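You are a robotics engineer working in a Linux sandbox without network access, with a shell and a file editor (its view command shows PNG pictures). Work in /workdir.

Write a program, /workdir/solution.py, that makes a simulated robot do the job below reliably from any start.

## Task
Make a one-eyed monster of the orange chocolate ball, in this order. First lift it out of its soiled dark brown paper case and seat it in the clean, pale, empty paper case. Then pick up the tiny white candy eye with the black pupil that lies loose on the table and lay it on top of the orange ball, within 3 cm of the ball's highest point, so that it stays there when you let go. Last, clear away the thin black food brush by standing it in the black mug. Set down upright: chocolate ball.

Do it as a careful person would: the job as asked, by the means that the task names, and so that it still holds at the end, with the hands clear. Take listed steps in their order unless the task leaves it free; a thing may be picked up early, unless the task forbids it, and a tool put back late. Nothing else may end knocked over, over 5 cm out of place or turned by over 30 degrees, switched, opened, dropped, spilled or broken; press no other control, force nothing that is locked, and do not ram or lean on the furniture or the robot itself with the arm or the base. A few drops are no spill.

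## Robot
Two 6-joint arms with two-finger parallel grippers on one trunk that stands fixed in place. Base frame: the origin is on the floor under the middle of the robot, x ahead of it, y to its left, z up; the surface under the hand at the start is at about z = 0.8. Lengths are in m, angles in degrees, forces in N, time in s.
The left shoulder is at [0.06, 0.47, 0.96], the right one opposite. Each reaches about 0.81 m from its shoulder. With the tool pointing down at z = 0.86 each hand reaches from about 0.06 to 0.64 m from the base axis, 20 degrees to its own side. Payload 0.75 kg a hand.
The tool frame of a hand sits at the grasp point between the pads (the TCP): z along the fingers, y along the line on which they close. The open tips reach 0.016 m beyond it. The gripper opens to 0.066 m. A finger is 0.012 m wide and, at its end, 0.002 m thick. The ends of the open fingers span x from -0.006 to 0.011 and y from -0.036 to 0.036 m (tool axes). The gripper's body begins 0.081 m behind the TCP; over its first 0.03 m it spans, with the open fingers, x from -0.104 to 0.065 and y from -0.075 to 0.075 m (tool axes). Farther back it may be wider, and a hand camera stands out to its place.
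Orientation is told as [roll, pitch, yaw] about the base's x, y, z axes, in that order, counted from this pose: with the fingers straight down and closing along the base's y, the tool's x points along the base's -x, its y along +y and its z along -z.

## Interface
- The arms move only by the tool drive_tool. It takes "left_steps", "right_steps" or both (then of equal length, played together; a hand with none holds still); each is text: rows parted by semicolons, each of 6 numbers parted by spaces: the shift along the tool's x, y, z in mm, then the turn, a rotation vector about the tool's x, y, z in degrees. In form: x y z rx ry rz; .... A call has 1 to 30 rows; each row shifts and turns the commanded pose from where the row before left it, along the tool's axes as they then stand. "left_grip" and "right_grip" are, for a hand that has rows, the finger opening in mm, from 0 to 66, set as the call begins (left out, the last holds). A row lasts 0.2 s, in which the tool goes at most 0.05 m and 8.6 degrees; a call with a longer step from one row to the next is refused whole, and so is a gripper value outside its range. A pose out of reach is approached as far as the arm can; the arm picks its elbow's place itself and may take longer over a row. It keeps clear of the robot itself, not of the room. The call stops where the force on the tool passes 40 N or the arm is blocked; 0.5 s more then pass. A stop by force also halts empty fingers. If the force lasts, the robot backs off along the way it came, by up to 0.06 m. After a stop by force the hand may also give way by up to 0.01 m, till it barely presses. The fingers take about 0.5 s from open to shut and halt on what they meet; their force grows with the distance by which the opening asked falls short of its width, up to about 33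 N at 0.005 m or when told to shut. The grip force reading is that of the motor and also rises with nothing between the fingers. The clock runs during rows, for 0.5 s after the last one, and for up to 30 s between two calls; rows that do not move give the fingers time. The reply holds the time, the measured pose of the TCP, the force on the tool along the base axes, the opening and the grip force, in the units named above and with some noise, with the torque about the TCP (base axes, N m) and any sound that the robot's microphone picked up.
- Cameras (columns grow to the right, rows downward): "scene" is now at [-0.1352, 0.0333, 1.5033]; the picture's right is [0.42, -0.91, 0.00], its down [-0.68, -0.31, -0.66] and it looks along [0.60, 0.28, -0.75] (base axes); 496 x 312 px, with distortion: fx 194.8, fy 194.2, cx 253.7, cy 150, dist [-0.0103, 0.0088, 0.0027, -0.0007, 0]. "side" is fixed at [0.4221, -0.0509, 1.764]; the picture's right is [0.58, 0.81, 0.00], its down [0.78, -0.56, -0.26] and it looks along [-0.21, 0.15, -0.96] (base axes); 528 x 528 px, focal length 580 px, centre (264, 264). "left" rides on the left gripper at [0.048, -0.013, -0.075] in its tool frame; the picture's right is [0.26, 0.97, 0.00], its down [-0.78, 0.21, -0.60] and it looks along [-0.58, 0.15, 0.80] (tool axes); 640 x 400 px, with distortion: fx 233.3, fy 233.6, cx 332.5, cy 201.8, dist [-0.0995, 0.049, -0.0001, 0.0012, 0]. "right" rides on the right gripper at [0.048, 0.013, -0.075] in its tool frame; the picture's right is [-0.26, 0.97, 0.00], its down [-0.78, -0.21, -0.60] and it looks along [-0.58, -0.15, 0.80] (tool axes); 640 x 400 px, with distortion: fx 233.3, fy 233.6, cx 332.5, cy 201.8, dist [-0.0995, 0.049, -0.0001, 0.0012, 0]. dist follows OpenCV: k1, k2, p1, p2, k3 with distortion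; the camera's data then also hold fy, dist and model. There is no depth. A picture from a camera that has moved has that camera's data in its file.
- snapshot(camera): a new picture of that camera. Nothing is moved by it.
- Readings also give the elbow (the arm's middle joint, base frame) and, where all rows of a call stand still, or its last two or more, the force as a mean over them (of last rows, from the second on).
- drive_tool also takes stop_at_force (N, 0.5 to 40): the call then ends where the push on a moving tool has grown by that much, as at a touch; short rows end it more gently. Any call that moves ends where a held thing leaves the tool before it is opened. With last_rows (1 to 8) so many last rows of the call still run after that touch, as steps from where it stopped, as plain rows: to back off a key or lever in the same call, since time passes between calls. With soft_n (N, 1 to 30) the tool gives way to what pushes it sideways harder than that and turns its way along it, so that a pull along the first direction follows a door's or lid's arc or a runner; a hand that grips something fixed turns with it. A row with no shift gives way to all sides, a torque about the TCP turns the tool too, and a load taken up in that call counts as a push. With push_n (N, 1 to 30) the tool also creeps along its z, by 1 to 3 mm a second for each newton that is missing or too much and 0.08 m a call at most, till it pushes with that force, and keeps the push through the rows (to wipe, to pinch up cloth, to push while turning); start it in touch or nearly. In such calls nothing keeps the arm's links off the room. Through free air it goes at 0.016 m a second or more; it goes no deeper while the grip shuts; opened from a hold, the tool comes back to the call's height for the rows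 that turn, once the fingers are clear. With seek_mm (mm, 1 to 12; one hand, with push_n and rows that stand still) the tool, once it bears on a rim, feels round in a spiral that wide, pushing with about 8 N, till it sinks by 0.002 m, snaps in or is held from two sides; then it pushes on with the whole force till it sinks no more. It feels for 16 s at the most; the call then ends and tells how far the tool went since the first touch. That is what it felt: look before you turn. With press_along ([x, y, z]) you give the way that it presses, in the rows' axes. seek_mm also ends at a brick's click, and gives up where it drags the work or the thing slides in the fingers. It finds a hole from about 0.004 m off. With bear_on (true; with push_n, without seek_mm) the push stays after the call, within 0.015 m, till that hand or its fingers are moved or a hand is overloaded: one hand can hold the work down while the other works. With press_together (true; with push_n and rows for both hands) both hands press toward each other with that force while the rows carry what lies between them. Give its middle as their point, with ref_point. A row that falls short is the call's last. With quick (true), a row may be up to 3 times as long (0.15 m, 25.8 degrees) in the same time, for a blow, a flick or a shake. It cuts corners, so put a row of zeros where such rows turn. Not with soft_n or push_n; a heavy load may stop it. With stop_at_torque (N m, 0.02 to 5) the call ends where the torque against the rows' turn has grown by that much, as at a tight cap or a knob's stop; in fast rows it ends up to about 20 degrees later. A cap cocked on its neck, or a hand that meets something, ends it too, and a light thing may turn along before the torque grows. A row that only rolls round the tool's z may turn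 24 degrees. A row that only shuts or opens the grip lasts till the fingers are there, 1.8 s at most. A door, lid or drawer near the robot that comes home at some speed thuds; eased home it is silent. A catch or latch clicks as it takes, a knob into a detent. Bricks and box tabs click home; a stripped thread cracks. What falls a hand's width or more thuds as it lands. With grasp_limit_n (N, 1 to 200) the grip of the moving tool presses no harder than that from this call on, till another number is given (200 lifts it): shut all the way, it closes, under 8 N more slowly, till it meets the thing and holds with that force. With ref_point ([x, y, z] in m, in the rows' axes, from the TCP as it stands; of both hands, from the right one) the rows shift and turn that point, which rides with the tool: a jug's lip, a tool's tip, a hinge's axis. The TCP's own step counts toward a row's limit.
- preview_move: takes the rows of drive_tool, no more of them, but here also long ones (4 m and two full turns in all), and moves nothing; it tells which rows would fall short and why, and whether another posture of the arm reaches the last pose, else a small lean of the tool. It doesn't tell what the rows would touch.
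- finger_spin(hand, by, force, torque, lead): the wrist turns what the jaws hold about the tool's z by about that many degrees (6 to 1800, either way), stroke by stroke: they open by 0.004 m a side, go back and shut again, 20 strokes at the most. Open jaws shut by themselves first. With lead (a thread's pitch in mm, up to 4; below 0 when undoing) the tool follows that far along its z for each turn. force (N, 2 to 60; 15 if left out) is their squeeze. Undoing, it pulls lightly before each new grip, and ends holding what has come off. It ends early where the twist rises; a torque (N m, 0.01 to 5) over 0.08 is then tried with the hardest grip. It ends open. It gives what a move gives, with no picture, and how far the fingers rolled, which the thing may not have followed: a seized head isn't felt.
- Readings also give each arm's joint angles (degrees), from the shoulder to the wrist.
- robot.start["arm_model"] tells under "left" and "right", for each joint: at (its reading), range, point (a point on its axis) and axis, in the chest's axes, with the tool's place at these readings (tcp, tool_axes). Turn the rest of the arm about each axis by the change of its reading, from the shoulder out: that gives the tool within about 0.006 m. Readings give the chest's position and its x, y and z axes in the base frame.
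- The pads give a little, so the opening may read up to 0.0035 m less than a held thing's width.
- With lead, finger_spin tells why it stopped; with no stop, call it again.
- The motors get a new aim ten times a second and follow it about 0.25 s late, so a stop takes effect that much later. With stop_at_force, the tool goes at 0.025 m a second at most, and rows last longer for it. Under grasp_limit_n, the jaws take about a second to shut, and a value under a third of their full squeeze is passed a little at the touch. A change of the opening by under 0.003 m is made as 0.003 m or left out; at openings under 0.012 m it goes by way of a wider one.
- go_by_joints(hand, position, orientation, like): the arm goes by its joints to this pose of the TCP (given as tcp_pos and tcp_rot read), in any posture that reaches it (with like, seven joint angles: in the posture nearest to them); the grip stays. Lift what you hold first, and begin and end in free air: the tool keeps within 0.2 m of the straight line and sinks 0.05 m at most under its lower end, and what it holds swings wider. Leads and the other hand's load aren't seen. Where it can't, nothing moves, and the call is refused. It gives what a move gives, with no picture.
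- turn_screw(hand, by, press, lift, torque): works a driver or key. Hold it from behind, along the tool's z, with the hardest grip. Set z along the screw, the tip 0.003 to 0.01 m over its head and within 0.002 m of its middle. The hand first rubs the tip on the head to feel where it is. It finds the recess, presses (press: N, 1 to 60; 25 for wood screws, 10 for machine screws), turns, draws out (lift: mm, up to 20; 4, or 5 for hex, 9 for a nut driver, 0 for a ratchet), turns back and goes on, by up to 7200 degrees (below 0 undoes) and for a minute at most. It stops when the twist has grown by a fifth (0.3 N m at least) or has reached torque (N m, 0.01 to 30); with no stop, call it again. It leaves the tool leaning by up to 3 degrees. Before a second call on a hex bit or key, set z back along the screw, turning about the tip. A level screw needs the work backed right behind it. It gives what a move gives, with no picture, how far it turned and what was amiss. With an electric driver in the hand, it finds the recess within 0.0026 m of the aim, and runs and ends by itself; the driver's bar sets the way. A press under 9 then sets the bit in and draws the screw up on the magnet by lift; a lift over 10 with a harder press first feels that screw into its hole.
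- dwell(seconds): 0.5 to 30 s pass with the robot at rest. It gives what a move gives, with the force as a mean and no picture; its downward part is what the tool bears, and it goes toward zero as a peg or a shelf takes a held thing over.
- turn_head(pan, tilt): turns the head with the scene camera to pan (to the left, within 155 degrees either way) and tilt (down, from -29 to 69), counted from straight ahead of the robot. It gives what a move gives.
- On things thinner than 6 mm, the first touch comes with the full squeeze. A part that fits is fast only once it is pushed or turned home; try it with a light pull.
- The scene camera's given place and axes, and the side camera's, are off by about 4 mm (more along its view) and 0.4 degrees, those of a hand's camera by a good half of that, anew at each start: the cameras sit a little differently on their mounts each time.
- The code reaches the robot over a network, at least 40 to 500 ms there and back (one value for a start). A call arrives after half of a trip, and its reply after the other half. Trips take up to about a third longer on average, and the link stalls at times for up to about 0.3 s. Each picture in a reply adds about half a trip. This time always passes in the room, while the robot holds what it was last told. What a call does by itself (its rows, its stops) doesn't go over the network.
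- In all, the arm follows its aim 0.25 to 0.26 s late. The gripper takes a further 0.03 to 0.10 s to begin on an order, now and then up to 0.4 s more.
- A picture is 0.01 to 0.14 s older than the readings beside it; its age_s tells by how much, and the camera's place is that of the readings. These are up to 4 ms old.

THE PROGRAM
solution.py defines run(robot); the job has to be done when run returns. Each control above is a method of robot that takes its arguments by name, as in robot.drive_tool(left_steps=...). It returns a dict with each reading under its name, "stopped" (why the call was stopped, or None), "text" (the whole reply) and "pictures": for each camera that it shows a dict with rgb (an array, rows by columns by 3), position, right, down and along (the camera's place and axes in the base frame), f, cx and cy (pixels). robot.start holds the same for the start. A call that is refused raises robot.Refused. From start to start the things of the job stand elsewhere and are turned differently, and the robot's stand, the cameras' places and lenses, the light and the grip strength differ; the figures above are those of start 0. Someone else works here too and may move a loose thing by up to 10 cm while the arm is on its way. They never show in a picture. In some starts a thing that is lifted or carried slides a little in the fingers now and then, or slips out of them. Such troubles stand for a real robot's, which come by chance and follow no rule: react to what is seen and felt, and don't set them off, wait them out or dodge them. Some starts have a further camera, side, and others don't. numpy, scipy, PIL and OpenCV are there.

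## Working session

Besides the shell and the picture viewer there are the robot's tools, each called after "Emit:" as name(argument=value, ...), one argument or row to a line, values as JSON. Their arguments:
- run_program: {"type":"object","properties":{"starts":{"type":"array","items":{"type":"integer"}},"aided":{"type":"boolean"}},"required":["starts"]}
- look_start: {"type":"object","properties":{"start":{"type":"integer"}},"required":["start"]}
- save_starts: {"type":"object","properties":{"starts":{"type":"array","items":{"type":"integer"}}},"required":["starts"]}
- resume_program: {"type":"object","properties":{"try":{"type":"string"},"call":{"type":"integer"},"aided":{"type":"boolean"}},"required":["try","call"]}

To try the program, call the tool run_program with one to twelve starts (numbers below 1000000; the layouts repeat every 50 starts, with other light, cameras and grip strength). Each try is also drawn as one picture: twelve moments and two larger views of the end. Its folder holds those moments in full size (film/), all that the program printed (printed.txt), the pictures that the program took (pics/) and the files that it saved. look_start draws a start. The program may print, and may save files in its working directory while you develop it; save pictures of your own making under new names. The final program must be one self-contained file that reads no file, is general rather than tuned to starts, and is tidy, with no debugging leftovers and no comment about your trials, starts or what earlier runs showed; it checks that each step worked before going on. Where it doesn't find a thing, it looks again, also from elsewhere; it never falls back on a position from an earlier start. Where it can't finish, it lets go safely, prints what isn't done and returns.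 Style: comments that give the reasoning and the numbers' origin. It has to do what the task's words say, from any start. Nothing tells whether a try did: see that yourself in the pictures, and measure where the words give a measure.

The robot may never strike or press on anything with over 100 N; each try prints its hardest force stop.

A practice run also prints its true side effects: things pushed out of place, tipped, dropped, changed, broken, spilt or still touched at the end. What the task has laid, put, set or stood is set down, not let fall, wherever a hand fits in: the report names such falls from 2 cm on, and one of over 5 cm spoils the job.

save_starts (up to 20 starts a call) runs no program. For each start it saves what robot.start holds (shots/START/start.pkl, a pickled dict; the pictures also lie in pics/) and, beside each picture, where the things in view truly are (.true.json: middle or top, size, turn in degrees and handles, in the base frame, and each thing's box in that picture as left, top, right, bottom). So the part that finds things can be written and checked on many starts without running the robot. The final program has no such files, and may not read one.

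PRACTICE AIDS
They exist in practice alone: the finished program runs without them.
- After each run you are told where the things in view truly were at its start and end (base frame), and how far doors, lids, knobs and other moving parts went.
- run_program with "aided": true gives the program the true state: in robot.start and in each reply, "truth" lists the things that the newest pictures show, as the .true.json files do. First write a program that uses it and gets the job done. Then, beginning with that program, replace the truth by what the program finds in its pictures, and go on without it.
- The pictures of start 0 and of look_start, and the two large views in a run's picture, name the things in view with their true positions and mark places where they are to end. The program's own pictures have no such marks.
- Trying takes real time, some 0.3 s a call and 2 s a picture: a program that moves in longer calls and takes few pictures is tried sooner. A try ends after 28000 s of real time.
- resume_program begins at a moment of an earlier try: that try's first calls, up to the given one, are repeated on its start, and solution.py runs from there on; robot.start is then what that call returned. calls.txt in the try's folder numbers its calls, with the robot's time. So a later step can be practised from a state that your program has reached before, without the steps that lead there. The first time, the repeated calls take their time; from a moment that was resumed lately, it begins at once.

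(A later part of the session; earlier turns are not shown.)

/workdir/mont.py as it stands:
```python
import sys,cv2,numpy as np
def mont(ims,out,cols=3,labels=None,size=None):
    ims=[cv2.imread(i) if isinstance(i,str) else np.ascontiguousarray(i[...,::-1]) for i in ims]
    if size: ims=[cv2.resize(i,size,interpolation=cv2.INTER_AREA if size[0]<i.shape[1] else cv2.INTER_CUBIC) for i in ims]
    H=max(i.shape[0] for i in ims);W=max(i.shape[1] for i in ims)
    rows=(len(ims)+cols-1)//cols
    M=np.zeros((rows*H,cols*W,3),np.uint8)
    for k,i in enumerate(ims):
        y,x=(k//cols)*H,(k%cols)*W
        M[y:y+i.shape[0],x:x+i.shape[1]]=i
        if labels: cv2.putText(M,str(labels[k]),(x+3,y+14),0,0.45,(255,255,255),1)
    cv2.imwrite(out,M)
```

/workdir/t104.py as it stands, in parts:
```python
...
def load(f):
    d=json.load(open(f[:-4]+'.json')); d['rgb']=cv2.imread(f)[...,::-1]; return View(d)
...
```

Emit:
run_program(
  starts=[2,7,12,17,22,27,32,37],
  aided=true,
)

```text
start 2: the program ran to its end; ended at 255 s after 140 calls; force stops 0; side effects: none; picture: runs/074_start2/film.png
truly, at the start (base frame, m): chocolate bomb middle [0.48, -0.09, 0.833], turned -90.0 degrees; paper case middle [0.472, 0.062, 0.814], turned 48.0 degrees; candy eye middle [0.359, -0.075, 0.802], turned 108.0 degrees; food brush middle [0.388, 0.076, 0.803], turned -91.0 degrees; mug middle [0.443, 0.227, 0.847], turned -153.0 degrees; soiled paper case middle [0.48, -0.09, 0.814], turned -90.0 degrees
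truly, at the end (base frame, m): chocolate bomb middle [0.475, 0.064, 0.833], turned -70.0 degrees; paper case middle [0.472, 0.062, 0.814], turned 48.0 degrees; candy eye middle [0.471, 0.067, 0.867], turned -136.0 degrees; food brush middle [0.388, 0.076, 0.803], turned -91.0 degrees; mug middle [0.443, 0.227, 0.847], turned -153.0 degrees; round piping nozzle middle [0.572, -0.394, 0.814], turned -4.0 degrees; round-tip piping bag middle [0.569, -0.488, 0.82]; soiled paper case middle [0.48, -0.09, 0.814], turned -90.0 degrees; candle remote middle [0.63, 0.57, 0.807], turned -90.0 degrees; grass piping nozzle middle [0.651, -0.394, 0.814], turned -177.0 degrees; left table drawer middle [0.521, 0.37, 0.683], slid to 0.0 (shut 0.0, open 0.36)
truly, parts that move: right table drawer slides from 0 (shut) to 360 (open) mm: 0 at the start, 0 to 0 on the way, 0 at the end; left table drawer slides from 0 (shut) to 360 (open) mm: 0 at the start, 0 to 0 on the way, 0 at the end; remote on button slides from 0 (shut) to 2 (open) mm: -0 at the start, -0 to -0 on the way, -0 at the end; remote off button slides from 0 (shut) to 2 (open) mm: -0 at the start, -0 to -0 on the way, -0 at the end; string lights switch slides from -12 (shut) to 0 (open) mm: -0 at the start, -0 to -0 on the way, -0 at the end
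 85 TEST spot [546.57 120.4  804.  ] 14.999999999999998
 89 Trouble: TEST drop
139 All done.

start 7: the program ran to its end; ended at 947 s after 391 calls; force stops 1, the hardest at 40 N; side effects: none; picture: runs/074_start7/film.png
truly, at the start (base frame, m): chocolate bomb middle [0.43, -0.09, 0.833], turned -90.0 degrees; paper case middle [0.395, 0.032, 0.814], turned -3.0 degrees; candy eye middle [0.281, 0.002, 0.802], turned 89.0 degrees; food brush middle [0.269, 0.118, 0.803], turned 59.0 degrees; mug middle [0.424, 0.298, 0.847], turned -175.0 degrees; soiled paper case middle [0.43, -0.09, 0.814], turned -90.0 degrees
truly, at the end (base frame, m): chocolate bomb middle [0.364, 0.014, 0.833], turned -77.0 degrees; paper case middle [0.366, 0.016, 0.814], turned -1.0 degrees; candy eye middle [0.545, 0.09, 0.802], turned 131.0 degrees; food brush middle [0.269, 0.118, 0.803], turned 59.0 degrees; mug middle [0.424, 0.298, 0.847], turned -175.0 degrees; round piping nozzle middle [0.522, -0.394, 0.814], turned -4.0 degrees; round-tip piping bag middle [0.519, -0.488, 0.82]; soiled paper case middle [0.412, -0.116, 0.814], turned -91.0 degrees; remote off button middle [0.566, 0.57, 0.815], slid to -0.0 (shut 0.0, open 0.002); grass piping nozzle middle [0.601, -0.394, 0.814], turned -177.0 degrees; candle remote middle [0.58, 0.57, 0.807], turned -90.0 degrees; grass-tip piping bag middle [0.602, -0.488, 0.821]; right table drawer middle [0.471, -0.27, 0.683], slid to 0.0 (shut 0.0, open 0.36); left table drawer middle [0.471, 0.37, 0.683], slid to 0.0 (shut 0.0, open 0.36); sponge middle [0.545, 0.72, 0.816]
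truly, parts that move: right table drawer slides from 0 (shut) to 360 (open) mm: 0 at the start, 0 to 0 on the way, 0 at the end; remote off button slides from 0 (shut) to 2 (open) mm: -0 at the start, -0 to -0 on the way, -0 at the end; remote on button slides from 0 (shut) to 2 (open) mm: -0 at the start, -0 to -0 on the way, -0 at the end; left table drawer slides from 0 (shut) to 360 (open) mm: 0 at the start, 0 to 0 on the way, 0 at the end; string lights switch slides from -12 (shut) to 0 (open) mm: -0 at the start, -0 to -0 on the way, -0 at the end
 93 TEST spot [531.29  88.87 804.  ] 29.999999999999996
 97 Trouble: TEST drop
126 Trouble: the left arm was stopped: stopped in row 1 (left hand): the force on the tool passed its limit at 40 N (the readings are from after the stop); the commanded pose is now the measured one
138 Trouble: the eye isn't where it was
163 Trouble: the eye may have been hidden in the lace
193 Trouble: the eye may have been hidden in the lace
219 Trouble: the eye may have been hidden in the lace
248 Trouble: the eye may have been hidden in the lace
387 Giving up: the eye is nowhere to be seen
390 Not done: laying the eye on the ball; standing the brush in the mug

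start 12: the program ran to its end; ended at 699 s after 291 calls; force stops 0; side effects: none; picture: runs/074_start12/film.png
truly, at the start (base frame, m): chocolate bomb middle [0.48, -0.09, 0.833], turned -90.0 degrees; paper case middle [0.469, 0.039, 0.814], turned 131.0 degrees; food brush middle [0.325, 0.119, 0.803], turned -102.0 degrees; mug middle [0.454, 0.261, 0.847], turned -37.0 degrees; soiled paper case middle [0.48, -0.09, 0.814], turned -90.0 degrees
truly, at the end (base frame, m): chocolate bomb middle [0.445, 0.017, 0.833], turned -79.0 degrees; paper case middle [0.447, 0.019, 0.814], turned 132.0 degrees; food brush middle [0.325, 0.119, 0.803], turned -102.0 degrees; mug middle [0.454, 0.261, 0.847], turned -37.0 degrees; round piping nozzle middle [0.572, -0.394, 0.814], turned -4.0 degrees; soiled paper case middle [0.482, -0.125, 0.814], turned -78.0 degrees; round-tip piping bag middle [0.569, -0.488, 0.82]; remote off button middle [0.616, 0.57, 0.815], slid to -0.0 (shut 0.0, open 0.002); grass piping nozzle middle [0.651, -0.394, 0.814], turned -177.0 degrees; candle remote middle [0.63, 0.57, 0.807], turned -90.0 degrees; right table drawer middle [0.521, -0.27, 0.683], slid to 0.0 (shut 0.0, open 0.36); grass-tip piping bag middle [0.652, -0.488, 0.821]
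truly, parts that move: right table drawer slides from 0 (shut) to 360 (open) mm: 0 at the start, 0 to 0 on the way, 0 at the end; remote off button slides from 0 (shut) to 2 (open) mm: -0 at the start, -0 to -0 on the way, -0 at the end; remote on button slides from 0 (shut) to 2 (open) mm: -0 at the start, -0 to -0 on the way, -0 at the end; left table drawer slides from 0 (shut) to 360 (open) mm: 0 at the start, 0 to 0 on the way, 0 at the end; string lights switch slides from -12 (shut) to 0 (open) mm: -0 at the start, -0 to -0 on the way, -0 at the end
 81 TEST spot [561.65  90.87 804.  ] 29.999999999999996
 85 Trouble: TEST drop
124 Trouble: the eye isn't where it was
287 Giving up: the eye is nowhere to be seen
290 Not done: laying the eye on the ball; standing the brush in the mug

start 17: the program ran to its end; ended at 263 s after 146 calls; force stops 0; side effects: none; picture: runs/074_start17/film.png
truly, at the start (base frame, m): chocolate bomb middle [0.43, -0.14, 0.833], turned -90.0 degrees; paper case middle [0.42, 0.016, 0.814], turned -109.0 degrees; candy eye middle [0.275, -0.122, 0.802], turned -118.0 degrees; food brush middle [0.273, 0.024, 0.803], turned 94.0 degrees; mug middle [0.382, 0.179, 0.847], turned 129.0 degrees; soiled paper case middle [0.43, -0.14, 0.814], turned -90.0 degrees; right eye of the bomb middle [0.663, -0.007, 0.866], turned -116.0 degrees; left eye of the bomb middle [0.655, 0.01, 0.866], turned -79.0 degrees; round piping nozzle middle [0.522, -0.444, 0.814], turned -4.0 degrees; short flameless candle middle [0.698, -0.238, 0.875], turned -50.0 degrees
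truly, at the end (base frame, m): chocolate bomb middle [0.416, 0.016, 0.833], turned -78.0 degrees; paper case middle [0.419, 0.016, 0.814], turned -109.0 degrees; candy eye middle [0.415, 0.014, 0.867], turned -121.0 degrees; food brush middle [0.273, 0.024, 0.803], turned 94.0 degrees; mug middle [0.382, 0.179, 0.847], turned 129.0 degrees; round piping nozzle middle [0.522, -0.444, 0.814], turned -4.0 degrees; soiled paper case middle [0.43, -0.14, 0.814], turned -90.0 degrees; remote off button middle [0.566, 0.52, 0.815], slid to -0.0 (shut 0.0, open 0.002); round-tip piping bag middle [0.519, -0.538, 0.82]; candle remote middle [0.58, 0.52, 0.807], turned -90.0 degrees; remote on button middle [0.601, 0.52, 0.815], slid to -0.0 (shut 0.0, open 0.002); grass piping nozzle middle [0.601, -0.444, 0.814], turned -177.0 degrees; sponge middle [0.545, 0.67, 0.816]; right table drawer middle [0.471, -0.32, 0.683], slid to 0.0 (shut 0.0, open 0.36); grass-tip piping bag middle [0.602, -0.538, 0.821]; left table drawer middle [0.471, 0.32, 0.683], slid to 0.0 (shut 0.0, open 0.36)
truly, parts that move: right table drawer slides from 0 (shut) to 360 (open) mm: 0 at the start, 0 to 0 on the way, 0 at the end; left table drawer slides from 0 (shut) to 360 (open) mm: 0 at the start, 0 to 0 on the way, 0 at the end; remote off button slides from 0 (shut) to 2 (open) mm: -0 at the start, -0 to -0 on the way, -0 at the end; dial turns from 0 (shut) to 355 (open) degrees: 0 at the start, 0 to 0 on the way, 0 at the end; remote on button slides from 0 (shut) to 2 (open) mm: -0 at the start, -0 to -0 on the way, -0 at the end; string lights switch slides from -12 (shut) to 0 (open) mm: -0 at the start, -0 to -0 on the way, -0 at the end
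 83 TEST spot [ 577.94 -113.08  804.  ] 29.999999999999996
 87 Trouble: TEST drop
145 All done.

start 22: the program ran to its end; ended at 314 s after 162 calls; force stops 0; side effects: none; picture: runs/074_start22/film.png
truly, at the start (base frame, m): chocolate bomb middle [0.48, -0.09, 0.833], turned -90.0 degrees; paper case middle [0.454, 0.053, 0.814], turned 156.0 degrees; candy eye middle [0.36, -0.115, 0.802], turned -141.0 degrees; food brush middle [0.351, 0.034, 0.803], turned 84.0 degrees; mug middle [0.447, 0.206, 0.847], turned 93.0 degrees; soiled paper case middle [0.48, -0.09, 0.814], turned -90.0 degrees
truly, at the end (base frame, m): chocolate bomb middle [0.456, 0.056, 0.833], turned -79.0 degrees; paper case middle [0.454, 0.053, 0.814], turned 156.0 degrees; candy eye middle [0.456, 0.059, 0.867], turned -136.0 degrees; food brush middle [0.351, 0.034, 0.803], turned 84.0 degrees; mug middle [0.447, 0.206, 0.847], turned 93.0 degrees; round piping nozzle middle [0.572, -0.394, 0.814], turned -4.0 degrees; round-tip piping bag middle [0.569, -0.488, 0.82]; soiled paper case middle [0.48, -0.09, 0.814], turned -90.0 degrees; candle remote middle [0.63, 0.57, 0.807], turned -90.0 degrees; grass piping nozzle middle [0.651, -0.394, 0.814], turned -177.0 degrees; left table drawer middle [0.521, 0.37, 0.683], slid to 0.0 (shut 0.0, open 0.36); grass-tip piping bag middle [0.652, -0.488, 0.821]; right table drawer middle [0.521, -0.27, 0.683], slid to 0.0 (shut 0.0, open 0.36)
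truly, parts that move: right table drawer slides from 0 (shut) to 360 (open) mm: 0 at the start, 0 to 0 on the way, 0 at the end; left table drawer slides from 0 (shut) to 360 (open) mm: 0 at the start, 0 to 0 on the way, 0 at the end; remote off button slides from 0 (shut) to 2 (open) mm: -0 at the start, -0 to -0 on the way, -0 at the end; remote on button slides from 0 (shut) to 2 (open) mm: -0 at the start, -0 to -0 on the way, -0 at the end; string lights switch slides from -12 (shut) to 0 (open) mm: -0 at the start, -0 to -0 on the way, -0 at the end
 93 TEST spot [ 574.95 -168.74  804.  ] 29.999999999999996
 97 Trouble: TEST drop
161 All done.

start 27: the program ran to its end; ended at 252 s after 152 calls; force stops 0; side effects: none; picture: runs/074_start27/film.png
truly, at the start (base frame, m): chocolate bomb middle [0.48, -0.14, 0.833], turned -90.0 degrees; paper case middle [0.48, 0.0, 0.814], turned -90.0 degrees; candy eye middle [0.358, -0.151, 0.802], turned 40.0 degrees; food brush middle [0.393, 0.047, 0.803], turned 66.0 degrees; mug middle [0.469, 0.219, 0.847], turned -139.0 degrees; round-tip piping bag middle [0.569, -0.538, 0.82]; soiled paper case middle [0.48, -0.14, 0.814], turned -90.0 degrees; teaspoon middle [0.63, -0.72, 0.807], turned 0.0 degrees
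truly, at the end (base frame, m): chocolate bomb middle [0.483, 0.002, 0.833], turned -80.0 degrees; paper case middle [0.481, 0.0, 0.814], turned -90.0 degrees; candy eye middle [0.485, 0.002, 0.867], turned 34.0 degrees; food brush middle [0.393, 0.047, 0.803], turned 66.0 degrees; mug middle [0.469, 0.219, 0.847], turned -139.0 degrees; soiled paper case middle [0.48, -0.14, 0.814], turned -90.0 degrees; round piping nozzle middle [0.572, -0.444, 0.814], turned -4.0 degrees; remote off button middle [0.616, 0.52, 0.815], slid to -0.0 (shut 0.0, open 0.002); round-tip piping bag middle [0.569, -0.538, 0.82]; candle remote middle [0.63, 0.52, 0.807], turned -90.0 degrees; remote on button middle [0.651, 0.52, 0.815], slid to -0.0 (shut 0.0, open 0.002); grass piping nozzle middle [0.651, -0.444, 0.814], turned -177.0 degrees; sponge middle [0.595, 0.67, 0.816]; right table drawer middle [0.521, -0.32, 0.683], slid to 0.0 (shut 0.0, open 0.36)
truly, parts that move: right table drawer slides from 0 (shut) to 360 (open) mm: 0 at the start, 0 to 0 on the way, 0 at the end; remote off button slides from 0 (shut) to 2 (open) mm: -0 at the start, -0 to -0 on the way, -0 at the end; left table drawer slides from 0 (shut) to 360 (open) mm: 0 at the start, 0 to 0 on the way, 0 at the end; dial turns from 0 (shut) to 355 (open) degrees: 0 at the start, 0 to 0 on the way, 0 at the end; remote on button slides from 0 (shut) to 2 (open) mm: -0 at the start, -0 to -0 on the way, -0 at the end; string lights switch slides from -12 (shut) to 0 (open) mm: -0 at the start, -0 to -0 on the way, -0 at the end
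 88 TEST spot [566.26 -95.78 804.  ] 29.999999999999996
 92 Trouble: TEST drop
151 All done.

start 32: the program ran to its end; ended at 984 s after 462 calls; force stops 0; side effects: none; picture: runs/074_start32/film.png
truly, at the start (base frame, m): chocolate bomb middle [0.43, -0.09, 0.833], turned -90.0 degrees; paper case middle [0.406, 0.058, 0.814], turned 107.0 degrees; candy eye middle [0.282, -0.023, 0.802], turned 103.0 degrees; food brush middle [0.324, 0.165, 0.803], turned 161.0 degrees; mug middle [0.414, 0.301, 0.847], turned -78.0 degrees; soiled paper case middle [0.43, -0.09, 0.814], turned -90.0 degrees; left eye of the bomb middle [0.655, 0.06, 0.866], turned -79.0 degrees
truly, at the end (base frame, m): chocolate bomb middle [0.385, 0.052, 0.833], turned -82.0 degrees; paper case middle [0.384, 0.051, 0.814], turned 104.0 degrees; food brush middle [0.324, 0.165, 0.803], turned 161.0 degrees; mug middle [0.414, 0.301, 0.847], turned -78.0 degrees; round piping nozzle middle [0.522, -0.394, 0.814], turned -4.0 degrees; round-tip piping bag middle [0.519, -0.488, 0.82]; soiled paper case middle [0.411, -0.115, 0.814], turned -93.0 degrees; grass piping nozzle middle [0.601, -0.394, 0.814], turned -177.0 degrees; candle remote middle [0.58, 0.57, 0.807], turned -90.0 degrees; grass-tip piping bag middle [0.602, -0.488, 0.821]; right table drawer middle [0.471, -0.27, 0.683], slid to 0.0 (shut 0.0, open 0.36); left table drawer middle [0.471, 0.37, 0.683], slid to 0.0 (shut 0.0, open 0.36); sponge middle [0.545, 0.72, 0.816]
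truly, parts that move: right table drawer slides from 0 (shut) to 360 (open) mm: 0 at the start, 0 to 0 on the way, 0 at the end; left table drawer slides from 0 (shut) to 360 (open) mm: 0 at the start, 0 to 0 on the way, 0 at the end; remote off button slides from 0 (shut) to 2 (open) mm: -0 at the start, -0 to -0 on the way, -0 at the end; remote on button slides from 0 (shut) to 2 (open) mm: -0 at the start, -0 to -0 on the way, -0 at the end; string lights switch slides from -12 (shut) to 0 (open) mm: -0 at the start, -0 to -0 on the way, -0 at the end
 85 TEST spot [552.57 120.98 804.  ] 29.999999999999996
 89 Trouble: TEST drop
121 Trouble: the eye isn't where it was
160 Trouble: the eye isn't where it was
185 Trouble: the eye may have been hidden in the lace
216 Trouble: the eye may have been hidden in the lace
240 Trouble: the eye may have been hidden in the lace
278 Trouble: the eye may have stood on its edge
315 Trouble: the eye may have stood on its edge
458 Giving up: the eye is nowhere to be seen
461 Not done: laying the eye on the ball; standing the brush in the mug

start 37: the program ran to its end; ended at 291 s after 175 calls; force stops 0; side effects: none; picture: runs/074_start37/film.png
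truly, at the start (base frame, m): chocolate bomb middle [0.43, -0.04, 0.833], turned -90.0 degrees; paper case middle [0.417, 0.065, 0.814], turned 156.0 degrees; candy eye middle [0.262, 0.007, 0.802], turned -105.0 degrees; food brush middle [0.267, 0.141, 0.803], turned -66.0 degrees; mug middle [0.414, 0.206, 0.847], turned 166.0 degrees; soiled paper case middle [0.43, -0.04, 0.814], turned -90.0 degrees; left eye of the bomb middle [0.655, 0.11, 0.866], turned -79.0 degrees; chocolate bomb with eyes middle [0.661, 0.103, 0.833], turned -90.0 degrees; paper case of the bomb with eyes middle [0.662, 0.1, 0.815], turned -70.0 degrees; skeleton hand ornament middle [0.648, 0.268, 0.821], turned -90.0 degrees
truly, at the end (base frame, m): chocolate bomb middle [0.416, 0.065, 0.833], turned -64.0 degrees; paper case middle [0.417, 0.065, 0.814], turned 156.0 degrees; candy eye middle [0.418, 0.066, 0.867], turned -77.0 degrees; food brush middle [0.267, 0.141, 0.803], turned -66.0 degrees; mug middle [0.414, 0.206, 0.847], turned 166.0 degrees; round piping nozzle middle [0.522, -0.344, 0.814], turned -4.0 degrees; round-tip piping bag middle [0.519, -0.438, 0.82]; grass piping nozzle middle [0.601, -0.344, 0.814], turned -177.0 degrees; grass-tip piping bag middle [0.602, -0.438, 0.821]; remote off button middle [0.566, 0.62, 0.815], slid to -0.0 (shut 0.0, open 0.002); candle remote middle [0.58, 0.62, 0.807], turned -90.0 degrees; soiled paper case middle [0.43, -0.04, 0.814], turned -89.0 degrees; left table drawer middle [0.471, 0.42, 0.683], slid to 0.0 (shut 0.0, open 0.36); remote on button middle [0.601, 0.62, 0.815], slid to -0.0 (shut 0.0, open 0.002); right table drawer middle [0.471, -0.22, 0.683], slid to 0.0 (shut 0.0, open 0.36)
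truly, parts that move: right table drawer slides from 0 (shut) to 360 (open) mm: 0 at the start, 0 to 0 on the way, 0 at the end; remote off button slides from 0 (shut) to 2 (open) mm: -0 at the start, -0 to -0 on the way, -0 at the end; left table drawer slides from 0 (shut) to 360 (open) mm: 0 at the start, 0 to 0 on the way, 0 at the end; remote on button slides from 0 (shut) to 2 (open) mm: -0 at the start, -0 to -0 on the way, -0 at the end
 83 Trouble: the eye isn't where it was
110 TEST spot [541.29  86.37 804.  ] 20.0
114 Trouble: TEST drop
174 All done.
```

```bash
cd /workdir && cat > t110.py <<'EOF'
import pickle, sys, numpy as np
run, a, b = sys.argv[1], int(sys.argv[2]), int(sys.argv[3])
start, log = pickle.load(open('runs/%s/log.pkl' % run, 'rb'))
lines = {}
for l in open('runs/%s/out.txt' % run):
    try: lines.setdefault(int(l[:3]), []).append(l.rstrip()[:170])
    except ValueError: pass
last = None
for k, (name, kw, r) in enumerate(log):
    if not a <= k <= b: continue
    for l in lines.get(k, []):
        if '# blots []' not in l and '# cal' not in l: print(l)
    if isinstance(r, dict):
        for x in r.get('truth') or []:
            if x['name'] == 'candy eye':
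                cur = (x['centre'], x.get('tilt'))
                if cur != last: print('   ', k, 'EYE', cur); last = cur
EOF
python t110.py 074_start7 90 260; echo; python t110.py 074_start12 80 160; echo; python t110.py 074_start32 85 330
```

```text
    90 EYE ([0.281, 0.002, 0.802], 0)
 91 # eye miss [-1.29  1.04  0.23] 801.5847793666626 [[0.36], [0.32], [0.34], [0.49]]
    91 EYE ([0.276, -0.001, 0.802], 1)
 93 # grip eye 0.0089 11.5
 93 TEST spot [531.29  88.87 804.  ] 29.999999999999996
    93 EYE ([0.536, 0.092, 0.857], 21)
    94 EYE ([0.538, 0.091, 0.802], 0)
 97 Trouble: TEST drop
105 #specks [(15.3, array([537.,  86.]))]
107 # search eye [np.float32(0.51246595), array([533.5,  85. , 804. ])]
107 # plan eye left 20.0 0.7545604897606805 20 0
109 # sight ball [array([ 0.38,  0.22, -0.15]), array([ 0.4 ,  0.22, -0.18]), array([ 0.39,  0.22, -0.17])]
110 # sight mug [array([-5.,  0.,  0.])]
110 # mug contrast 0.7936064683629005
112 # sight ball [array([-0.38,  0.09,  0.11]), array([-0.38,  0.09,  0.11]), array([-0.38,  0.09,  0.11])]
114 # sight eye [array([0.5, 0. , 0. ])]
115 # sight mug [array([-4.,  0.,  0.])]
115 # mug contrast 0.742842336895865
122 # touch [-0.01  0.02  1.78] 0.7949288677552273
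    122 EYE ([0.538, 0.09, 0.802], 0)
123 # touch [ 0.31 -0.67  1.88] 2.7949288677552273
125 # eye miss [ 1.88 -0.5  -0.68] 801.8981384146302 [[0.44], [0.63], [0.54]]
    125 EYE ([0.544, 0.09, 0.802], 0)
126 Trouble: the left arm was stopped: stopped in row 1 (left hand): the force on the tool passed its limit at 40 N (the readings are from after the stop); the commanded 
    126 EYE ([0.545, 0.09, 0.802], 0)
130 # plan eye left 20.0 0.8001803853983983 20 0
133 # sight ball [array([ 0.39, -0.07, -0.47]), array([ 0.39, -0.07, -0.47]), array([ 0.4 , -0.09, -0.5 ])]
134 # sight mug [array([-5.,  0.,  0.])]
134 # mug contrast 0.7937003686008774
136 # sight ball [array([-0.64, -0.08,  0.56]), array([-0.64, -0.08,  0.56]), array([-0.64, -0.08,  0.56])]
138 # sight eye []
138 Trouble: the eye isn't where it was
143 #specks [(8.4, array([580., 160.])), (8.4, array([609., 249.])), (4.5, array([498., 166.]))]
151 # plan rake 1.1501482498579931 left 39.99999999999999 [-49.36  -8.    -0.  ]
157 # touch [ 0.8  -2.24  4.78] 0.0
158 # touch [ 1.37 -2.35  2.89] 0.0
159 # touch [ 1.79 -2.48  1.99] 1.1055911409832957
160 # touch [ 2.7  -2.82  1.72] 2.82835801232861
163 Trouble: the eye may have been hidden in the lace
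168 #specks [(8.0, array([608., 253.])), (4.6, array([498., 166.])), (4.1, array([573., 173.]))]
176 # blots [(np.float32(0.030955425), array([378., 309.]))]
181 # plan rake -8.157316582094271 left 10.0 [-46.5   18.38  -0.  ]
181 # plan rake 1.9837480249621544 left 14.999999999999998 [-49.79  -4.58  -0.  ]
188 # touch [-1.39  0.06  1.39] 0.0
189 # touch [-0.87 -0.07  1.39] 2.0
190 # touch [0.04 0.28 1.32] 3.9253804236922782
193 Trouble: the eye may have been hidden in the lace
198 #specks [(10.3, array([574., 169.])), (9.6, array([606., 253.])), (7.4, array([497., 246.]))]
206 # blots [(np.float32(0.07672102), array([615., 144.]))]
208 # plan rake 1.1874361845750816 left 45.0 [-49.29  -8.39  -0.  ]
215 # touch [-0.37 -0.91  1.56] 1.2114001694372138
216 # touch [-0.26 -0.93  1.56] 3.211400169437214
219 Trouble: the eye may have been hidden in the lace
224 #specks [(9.6, array([602., 258.])), (7.6, array([566., 177.])), (7.2, array([497., 246.])), (6.7, array([592., 217.])), (3.9, array([554., 459.]))]
236 # blots [(np.float32(0.04872753), array([470.,  28.])), (np.float32(0.037661497), array([434.,  -7.])), (np.float32(0.03553925), array([443.,   5.])), (np.float32(0.0
236 # plan rake -8.156002798122959 left 10.0 [-46.56  18.22  -0.  ]
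236 # plan rake 1.347773942064583 left 39.99999999999999 [-47.01 -17.02  -0.  ]
242 # touch [-0.58 -0.27  3.49] 0.0
243 # touch [-0.48 -0.29  1.78] 0.0
244 # touch [ 0.53 -0.34  1.71] 1.9395671611240877
245 # touch [ 1.08 -0.72  1.63] 3.8581150177972
248 Trouble: the eye may have been hidden in the lace
253 #specks [(13.2, array([595., 259.])), (11.8, array([590., 218.])), (6.7, array([498., 246.])), (3.8, array([494.,  72.]))]

    80 EYE ([0.345, 0.025, 0.803], 3)
 81 # grip eye 0.0092 14.3
 81 TEST spot [561.65  90.87 804.  ] 29.999999999999996
    81 EYE ([0.553, 0.101, 0.854], 14)
    82 EYE ([0.552, 0.101, 0.803], 8)
 85 Trouble: TEST drop
 93 # sight ball [array([0.89, 0.74, 1.24]), array([0.88, 0.74, 1.24]), array([0.88, 0.74, 1.24])]
 93 # eye on ball 0.048040867 [-3.94 -6.07 35.26]
 95 # sight ball [array([ 0.5 , -0.16, -0.63]), array([ 0.51, -0.16, -0.63]), array([ 0.5 , -0.16, -0.62])]
 95 # eye on ball 0.037813902 [-6.94 -3.07 35.19]
 97 # sight ball [array([-0.42, -0.83,  1.31]), array([-0.42, -0.83,  1.31]), array([-0.42, -0.84,  1.32])]
 97 # eye on ball 0.045712262 [  1.05 -13.81  33.23]
100 #specks [(6.6, array([558.,  94.]))]
104 # search eye [np.float32(0.4450091), array([556.5,  92. , 804. ])]
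104 # plan eye left 20.0 -0.2916749362638499 20 0
106 # sight ball [array([-1.06,  0.42, -1.56]), array([-1.05,  0.42, -1.57]), array([-1.05,  0.42, -1.57])]
107 # sight mug [array([0., 0., 0.])]
107 # mug contrast 0.8470531634759348
109 # sight ball [array([ 0.09, -0.34, -0.53]), array([ 0.09, -0.34, -0.52]), array([ 0.09, -0.34, -0.52])]
111 # sight eye [array([0.5, 0. , 0. ])]
112 # sight mug [array([-1.,  1.,  0.])]
112 # mug contrast 0.8532220897130455
    116 EYE ([0.553, 0.101, 0.803], 3)
117 # touch [-0.83 -0.01  0.52] 0.0
    117 EYE ([0.554, 0.1, 0.802], 0)
118 # touch [-0.3  -0.45  0.46] 1.940118729847005
120 # eye miss [-1.13 -0.47  0.41] 800.3596188044797 [[0.25], [0.39], [0.47]]
    120 EYE ([0.555, 0.099, 0.802], 0)
122 # grip eye 0.0081 7.8
    122 EYE ([0.554, 0.099, 0.802], 0)
124 Trouble: the eye isn't where it was
129 #specks []
131 # blots [(np.float32(0.057619095), array([592., -59.]))]
133 # blots [(np.float32(0.057963017), array([491., 243.]))]
137 # search eye [np.float32(0.14183414), array([594.,  88., 804.])]
145 # blots [(np.float32(0.10537229), array([523., 226.]))]
149 # search eye [np.float32(0.16901052), array([559.5,  90.5, 804. ])]
155 # blots [(np.float32(0.030686978), array([ 439., -106.]))]
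157 # blots [(np.float32(0.038686518), array([532., 218.]))]
159 # blots [(np.float32(0.0351919), array([438.,   6.]))]

 85 # grip eye 0.0096 5.0
 85 TEST spot [552.57 120.98 804.  ] 29.999999999999996
    85 EYE ([0.544, 0.125, 0.854], 20)
    86 EYE ([0.546, 0.125, 0.802], 1)
 89 Trouble: TEST drop
 97 #specks [(4.9, array([555., 124.]))]
 99 # search eye [np.float32(0.58661777), array([551.5, 122. , 804. ])]
 99 # plan eye left 20.0 0.675768465405229 20 0
101 # sight ball [array([-0.14,  0.22, -0.03]), array([-0.14,  0.22, -0.03]), array([-0.14,  0.22, -0.03])]
102 # sight mug [array([-5., -1.,  0.])]
102 # mug contrast 0.921686742593241
104 # sight ball [array([ 0.12, -0.16,  0.18]), array([ 0.12, -0.16,  0.18]), array([ 0.12, -0.16,  0.18])]
106 # sight eye [array([0., 0., 0.])]
107 # sight mug [array([-2., -1.,  0.])]
107 # mug contrast 0.9123836385412865
    112 EYE ([0.546, 0.125, 0.802], 0)
113 # touch [ 0.15 -0.97  2.42] 0.0
114 # touch [ 0.28 -0.98  1.83] 1.4088969883041518
    114 EYE ([0.547, 0.125, 0.802], 0)
115 # touch [ 0.7  -1.1   1.85] 3.4088969883041518
117 # eye miss [ 1.95  0.52 -0.71] 801.7538230599317 [[0.45], [0.65], [0.65]]
    117 EYE ([0.55, 0.124, 0.802], 0)
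119 # grip eye 0.0081 7.1
    119 EYE ([0.553, 0.126, 0.802], 0)
    120 EYE ([0.554, 0.125, 0.802], 0)
121 Trouble: the eye isn't where it was
126 #specks [(5.6, array([590., 164.])), (4.3, array([597., 225.])), (4.1, array([ 507., -307.]))]
128 # search eye [np.float32(0.6103741), array([559.5, 121.5, 804. ])]
128 # plan eye left 25.0 0.5032795624363195 25 0
130 # sight ball [array([-0.04,  0.22, -0.32]), array([-0.05,  0.23, -0.31]), array([-0.06,  0.24, -0.29])]
131 # sight mug [array([-6., -3.,  0.])]
131 # mug contrast 0.9276229317344804
133 # sight ball [array([0.02, 0.04, 0.4 ]), array([0.02, 0.04, 0.4 ]), array([0.02, 0.04, 0.4 ])]
135 # sight eye [array([-0.5,  0. ,  0. ]), array([-0.48, -0.19, -0.  ])]
136 # sight mug [array([-2., -2.,  0.])]
136 # mug contrast 0.9150912767808073
    137 EYE ([0.554, 0.124, 0.802], 0)
145 # touch [ 0.9  -0.57  2.06] 0.0
146 # touch [ 0.9  -0.57  1.96] 1.9007136558879516
147 # touch [ 1.12 -0.6   1.97] 3.9007136558879516
149 # eye miss [ 2.89  0.53 -1.35] 801.9785684817732 [[0.45], [0.59], [0.67]]
    153 EYE ([0.555, 0.124, 0.802], 0)
154 # touch [-1.03  0.27 -0.01] 0.0
155 # touch [ 0.21 -0.29 -0.02] 1.990719744027201
157 # eye miss [-0.66 -0.95  0.31] 801.9548246646552 [[0.39], [0.47], [0.59], [0.67]]
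    157 EYE ([0.575, 0.12, 0.802], 0)
158 # grip eye 0.0 0.2
    158 EYE ([0.576, 0.12, 0.802], 0)
160 Trouble: the eye isn't where it was
165 #specks [(11.6, array([597., 221.])), (6.7, array([590., 163.])), (5.9, array([616., 249.])), (4.2, array([ 507., -307.]))]
173 # plan rake -8.170610910351263 left 10.0 [-48.33  12.8   -0.  ]
173 # plan rake 0.48108527838903076 left 45.0 [-24.62  -4.32  -0.  ]
180 # touch [-0.29 -0.07  4.3 ] 1.706862740325275
181 # touch [-0.29 -0.17  4.1 ] 3.505245217251592
182 # touch [-0.19 -0.66  3.61] 5.013159180415444
185 Trouble: the eye may have been hidden in the lace
190 #specks [(10.4, array([585., 166.])), (4.3, array([ 507., -307.])), (3.7, array([611., 250.])), (3.6, array([597., 223.]))]
    193 EYE ([0.578, 0.12, 0.802], 0)
204 # plan rake 0.5465958710150804 left 39.99999999999999 [-24.63  -4.31  -0.  ]
    210 EYE ([0.578, 0.119, 0.802], 0)
211 # touch [ 0.08 -0.25  2.38] 0.8997309130310809
212 # touch [ 0.61 -0.59  2.31] 2.8329019761521543
213 # touch [ 0.92 -0.81  2.42] 4.832901976152154
216 Trouble: the eye may have been hidden in the lace
221 #specks [(10.4, array([597., 222.])), (9.6, array([584., 169.])), (5.9, array([614., 252.])), (4.5, array([ 507., -307.]))]
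227 # blots [(np.float32(0.033728022), array([511.,  99.])), (np.float32(0.032867435), array([517., 113.]))]
229 # plan rake -8.17025979974083 left 10.0 [-48.35  12.74  -0.  ]
229 # plan rake 0.5237246203265021 left 45.0 [-24.61  -4.39  -0.  ]
235 # touch [ 1.07 -0.31  2.95] 0.0
236 # touch [ 1.27 -0.62  2.55] 1.6020162376776375
237 # touch [ 1.68 -0.83  2.46] 3.5157726809719145
240 Trouble: the eye may have been hidden in the lace
245 #specks [(9.3, array([585., 169.])), (8.0, array([596., 223.])), (4.1, array([614., 252.])), (4.0, array([ 507., -307.]))]
    246 EYE ([0.578, 0.118, 0.802], 0)
253 # plan rake -8.17016643030234 left 10.0 [-48.36  12.72  -0.  ]
255 # blots [(np.float32(0.038596578), array([509.,  98.])), (np.float32(0.03767294), array([509., 116.]))]
259 # blots [(np.float32(0.034190513), array([511., 101.])), (np.float32(0.032262836), array([517., 116.]))]
269 # close [509.  98. 804.] [509.  96. 804. 508.  96. 804. 508.  93. 804. 509.  97. 804.]
278 Trouble: the eye may have stood on its edge
283 #specks [(9.8, array([585., 169.])), (7.7, array([596., 222.])), (4.3, array([614., 252.])), (3.8, array([ 507., -307.])), (3.5, array([508., 252.]))]
293 # blots [(np.float32(0.04083895), array([509., 114.]))]
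295 # search eye [np.float32(0.15954089), array([579. ,  57.5, 804. ])]
299 # blots [(np.float32(0.03797505), array([509., 113.]))]
307 # close [509. 114. 804.] [509. 114. 804. 509. 114. 804. 510. 113. 804. 509. 116. 804.]
315 Trouble: the eye may have stood on its edge
320 #specks [(10.1, array([585., 169.])), (7.1, array([596., 222.])), (4.4, array([ 507., -307.])), (4.0, array([611., 251.]))]
```

```bash
cd /workdir && ls runs/074_start12/pics | sed -n 60,110p | tr '\n' ' '; cat pf.py; sed -n 108,128p runs/074_start12/calls.txt | cut -c1-160
```

```text
079_left.png 080_scene.json 080_scene.png 082_left.json 082_left.png 084_left.json 084_left.png 085_scene.json 085_scene.png 087_left.json 087_left.png 096_left.json 096_left.png 113_right.json 113_right.png 115_right.json 115_right.png 118_right.json 118_right.png 120_scene.json 120_scene.png 121_scene.json 121_scene.png 123_left.json 123_left.png 125_left.json 125_left.png 128_left.json 128_left.png 129_scene.json 129_scene.png 131_left.json 131_left.png 133_left.json 133_left.png 134_scene.json 134_scene.png 136_left.json 136_left.png 142_left.json 142_left.png 152_scene.json 152_scene.png 153_scene.json 153_scene.png 155_left.json 155_left.png 157_left.json 157_left.png 159_left.json 159_left.png # pf.py cols width RUN first last [skip scene] : montage of a try's saved pictures
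import sys,glob,os,cv2
from mont import mont
run,a,b=sys.argv[3],int(sys.argv[4]),int(sys.argv[5])
fs=[f for f in sorted(glob.glob(f'runs/{run}/pics/*.png'),key=lambda f:int(os.path.basename(f).split('_')[0])) if a<=int(os.path.basename(f).split('_')[0])<=b and 'scene' not in f]
w=int(sys.argv[2]); mont([cv2.imread(f)[...,::-1] for f in fs],'pics/a.png',int(sys.argv[1]),labels=[os.path.basename(f)[:-4] for f in fs],size=(w,w*5//8))
print(len(fs))
108 236.2 s drive_tool
109 236.7 s snapshot
110 239.8 s drive_tool
111 240.1 s snapshot
112 240.7 s snapshot
113 244.3 s drive_tool
114 244.7 s snapshot
115 246.6 s drive_tool
116 248.2 s drive_tool
117 249.6 s drive_tool
118 251.0 s drive_tool
119 252.3 s drive_tool
120 252.7 s snapshot
121 255.5 s drive_tool
122 256.7 s drive_tool
123 259.4 s drive_tool
124 262.4 s drive_tool
125 263.5 s go_by_joints
126 269.6 s drive_tool
127 270.7 s go_by_joints
128 271.0 s snapshot
```

```bash
cd /workdir && python pf.py 3 600 074_start12 131 162
```

```text
8
```

View /workdir/pics/a.png

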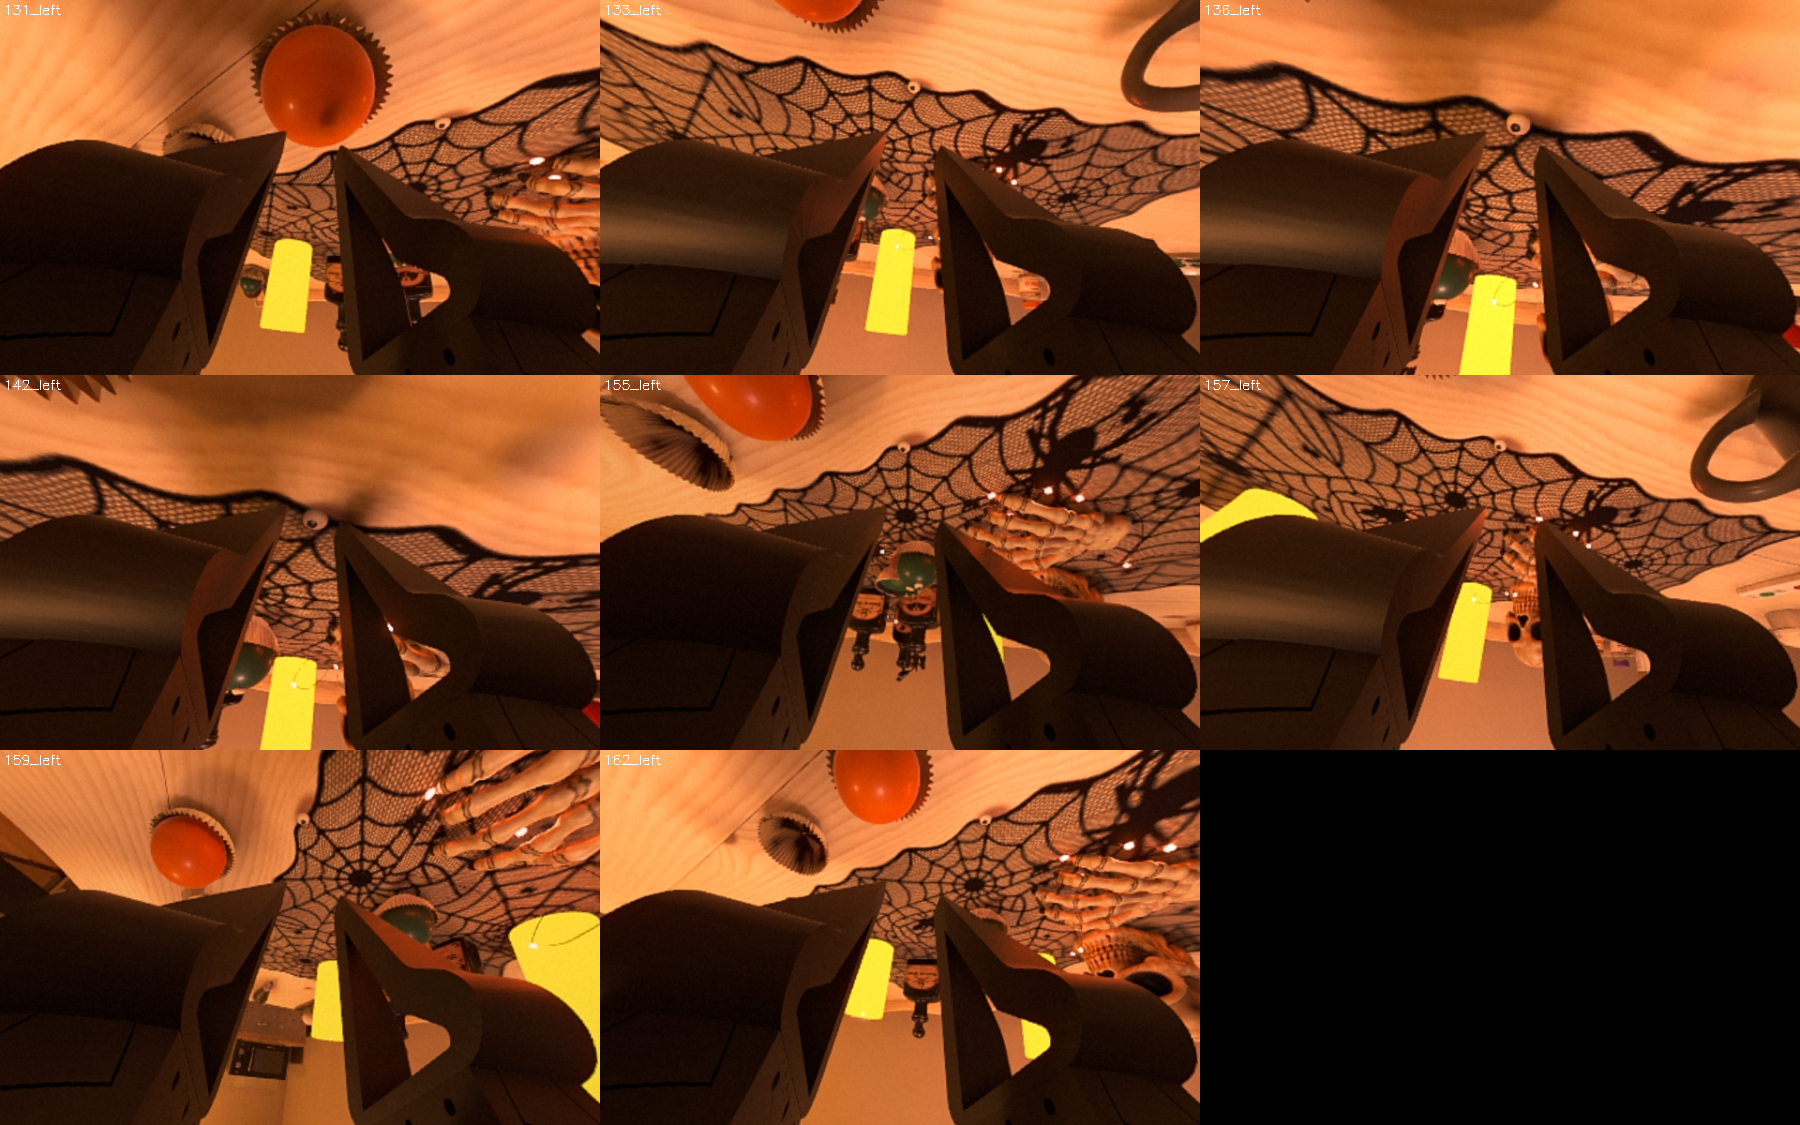

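```bash
cd /workdir && sed -n 1,82p src/f2_eye.py; sed -n 138,190p src/h_work.py; grep -n "def threads" -A14 src/c_view.py
```

```text
# ---------------------------------------------------------------- finding the eye

def find_pupils(view, zone, z, wary):
    """Dark dots of the pupil's size at height z as (clearness, place), the clearest first.

    A dot is clear if it is much darker than the darkest spot on a ring round it, and, to a wary
    look, that spot little darker than the ring's mean: lines and crossings of the lace fail at this.
    """
    grid = level_grid(zone, z, PUPIL_R / 5)
    plan, valid = view.plan(view.grey, grid)
    plan, kernel = blur(plan, 1.2) * valid, ring(8)
    darkest = cv2.erode(plan, kernel, borderValue=0)
    mean = cv2.filter2D(plan, -1, kernel / kernel.sum()) + 1
    # A dot has to be 3 px across, and on something light: shadows take away up to two thirds.
    valid &= np.linalg.norm(grid - view.place, axis=-1) < view.f * PUPIL_R / 1.4
    valid &= mean > 0.22 * view.wood()
    clearness = valid * (darkest - plan - wary * (mean - darkest)) / mean
    dots = []
    for r, c in peaks(clearness, 0.14, 10):
        window = np.s_[r - 7:r + 8, c - 7:c + 8]
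        weight = np.maximum(darkest[r, c] + plan[r, c] - 2 * plan[window], 0) * disc(7)
        place = np.tensordot(weight, grid[window], 2) / weight.sum()
        # Threads that run outward from the dot count against it.
        dots.append((clearness[r, c] - 3 * wary * view.threads(place, 0.008), place))
    # On the lace, the dark behind the dome breaks the ring. But there its near side is, all along,
    # lighter than what lies round it, which that of no crossing is.
    cells = tuple(peaks(cv2.erode(valid.astype(np.uint8), disc(8)) * (1 - plan / mean), 0.15, 10).T)
    if cells[0].size:
        places, grey = grid[cells], blur(view.grey, 0.6)
        near = np.arctan2(*(view.place - places).T[1::-1])[:, None] + np.radians(np.arange(-105, 106, 15))
        arc = view.sample(grey, places[:, None] + 0.0039 * heading(near))
        ground = np.percentile(view.sample(grey, places[:, None] + 0.009 * circle(32)), 75, axis=1)
        dots += zip(np.minimum((arc.min(1) - plan[cells]) / arc.mean(1), 2 * (arc.min(1) / ground - 0.95)),
                    places)
    return sorted((dot for dot in dots if dot[0] > 0.14), key=lambda dot: -dot[0])


def find_backs(view, zone, z, wary):
    """Even, pale discs of the eye's size at height z as (clearness, place), the clearest first."""
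    step = 0.0008
    grid = level_grid(np.add(zone, [-0.011, 0.011, -0.011, 0.011]), z, step)
    rgb, valid = view.plan(view.rgb, grid)
    red, green, blue = np.moveaxis(blur(rgb, 0.8) + 5, -1, 0)
    pale = np.log(green + 2 * blue) - 0.6 * np.log(red)     # sugar has a tenth more of it than wood
    inner, outer, beyond = (np.array([np.roll(pale, -np.round(radius / step * way[:2]).astype(int), (0, 1))
                                      for way in circle(12)]) for radius in (0.0036, 0.007, 0.0104))
    rise = np.clip(inner - outer, -0.1, 0.12)
    # A patch of light on the wood goes on fading beyond the edge, and a highlight is uneven.
    fading, uneven = np.clip(outer - beyond, 0, 0.1).mean(0), np.vstack([inner, pale[None]]).std(0)
    clearness = rise.mean(0) - uneven - (rise.std(0) + fading + uneven) * (1 if wary else 0.3)
    clearness *= cv2.erode(valid.astype(np.uint8), disc(10 if wary else 4), borderValue=0)
    clearness *= in_zone(grid, zone) & (np.linalg.norm(grid - view.place, axis=-1) < 0.3)
    clearness *= red + green > 0.3 * view.wood()
    backs = [(6 * clearness[r, c], grid[r, c]) for r, c in peaks(clearness * ~orange(rgb), 0.025, 10)]
    # A cell of the lace is a pale disc, too, but a fainter one than the eye would be there.
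    return [(score, place) for score, place in backs
            if score > 0.35 or not wary or view.threads(place, 0.016) < 0.06]


def find_eyes(view, zone=ZONE, z=TABLE + EYE_H, wary=True):
    """The eye by its pupil or by its white back, which is faint in this light; the clearest first.

    Where it is known to be, there is no need to be wary, which a finger's shadow would spoil.
    """
    sights = find_pupils(view, zone, z, wary) + find_backs(view, zone, z, wary)
    return sorted(sights, key=lambda sight: -sight[0])


def find_blots(view, zone):
    """Small dark blots as (clearness, place): knots in the wood, but also an eye on its edge.

    The light has to curve up in every direction, which it doesn't at a line or at a shadow's edge.
    The eye's shaded face gives 0.04 to 0.12, the wood's grain under 0.02.
    """
    grid, size = level_grid(zone, TABLE + EYE_H, 0.001), 2.3
    plan, valid = view.plan(view.grey, grid)
    (xx, xy), (_, yy) = map(np.gradient, np.gradient(blur(np.log(plan), size)))
    clearness = size ** 2 * (xx + yy - np.hypot(xx - yy, 2 * xy)) / 2
    clearness *= cv2.erode(valid.astype(np.uint8), disc(4), borderValue=0)
    clearness *= (np.linalg.norm(grid - view.place, axis=-1) < 0.32) & (plan > 0.25 * view.wood())
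    return [(clearness[r, c], grid[r, c]) for r, c in peaks(clearness, 0.03, 10)
            if view.threads(grid[r, c], 0.012) < 0.03]
        others = {"mug": (), "clean case": ("mug", "soiled case"),
                  "eye": ("mug", "ball") + CASES}.get(name, ("mug",))
        return [(score, place) for score, place in FINDERS[name](view, zone)
                if middle_of(place)[0] > self.room.front - 0.012
                and not self.room.covers(middle_of(place), view, others)]

    def new_blots(self, view, zone=ZONE):
        """The blots on the table itself that aren't known yet."""
        room = self.room
        room.blank_out(view)
        return [(score, place) for score, place in find_blots(view, zone)
                if place[0] > room.front and all(apart(place, knot) > 0.008 for knot in room.knots)]

    def note(self, name, place, view):
        self.room.note(name, place)
        if name == "mug":
            self.room.handle &= handle_places(place, view)

    def head_view(self):
        view = View(self.robot.snapshot(camera="scene")["pictures"]["scene"])
        view.place += self.head_shift
        for arm in self.arms:
            arm.mask_links(view)
        return view

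    def table_view(self):
        """The head's picture without the hands, their shadows and the things that it knows of."""
        for arm in self.arms:
            self.park(arm)
        view = self.head_view()
        self.room.blank_out(view)
        if "eye" in self.room.at:
            view.hide(self.room.at["eye"], EYE_R)
        return view

    def sight(self, name, view):
        """Where a view shows a thing that may have been moved by 10 cm, or None."""
        before = self.room.at[name]
        places = [place for _, place in self.find(name, view, around(middle_of(before), 0.14))]
        if name in ("ball", "eye", "clean case") and not places:
            places = [place for _, place in FINDERS[name](view, around(before, MOVED), wary=False)]
        if name == "brush" and not places and any(      # with neither end in sight it can't be traced
                brush_nearby(view, first + BRUSH_GRIP * unit(last - first), unit(last - first)) is not None
                for first, last in (before, before[::-1])):
            places = [before]
        print("# sight", name, [1000 * (place - before).ravel() for place in places])  # DEV
        # A part of the brush doesn't always tell which end is which.
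        either_way = places + [place[::-1] for place in places if name == "brush"]
        return ([place for place in either_way if apart(place, before) < MOVED] + places + [None])[0]

    def measure(self, name, view):
        """Note where a view shows a thing that should be in it. If it has moved, plans are void."""
        before, place = self.room.at[name], self.sight(name, view)
79:    def threads(self, middle, radius):
80-        """The share of a level circle's light that is lost to dark lines under 6 mm wide."""
81-        points = middle + radius * circle(int(2 * np.pi * radius / 0.0005))
82-        grey, shown = self.sample(self.grey, points), self.shows(points)
83-        return np.sum(shown * (1 - grey / grey_closing(grey, 13, mode="wrap"))) / max(shown.sum(), 1)
84-
85-
86-def sample(image, pixels):
87-    if image.ndim == 3:
88-        return np.stack([sample(image[..., c], pixels) for c in range(3)], -1)
89-    return map_coordinates(image, [pixels[..., 1], pixels[..., 0]], order=1, mode="nearest")
90-
91-
92-def blur(image, sigma, valid=None):
93-    """Gaussian mean, over the valid pixels alone if these are given."""
```

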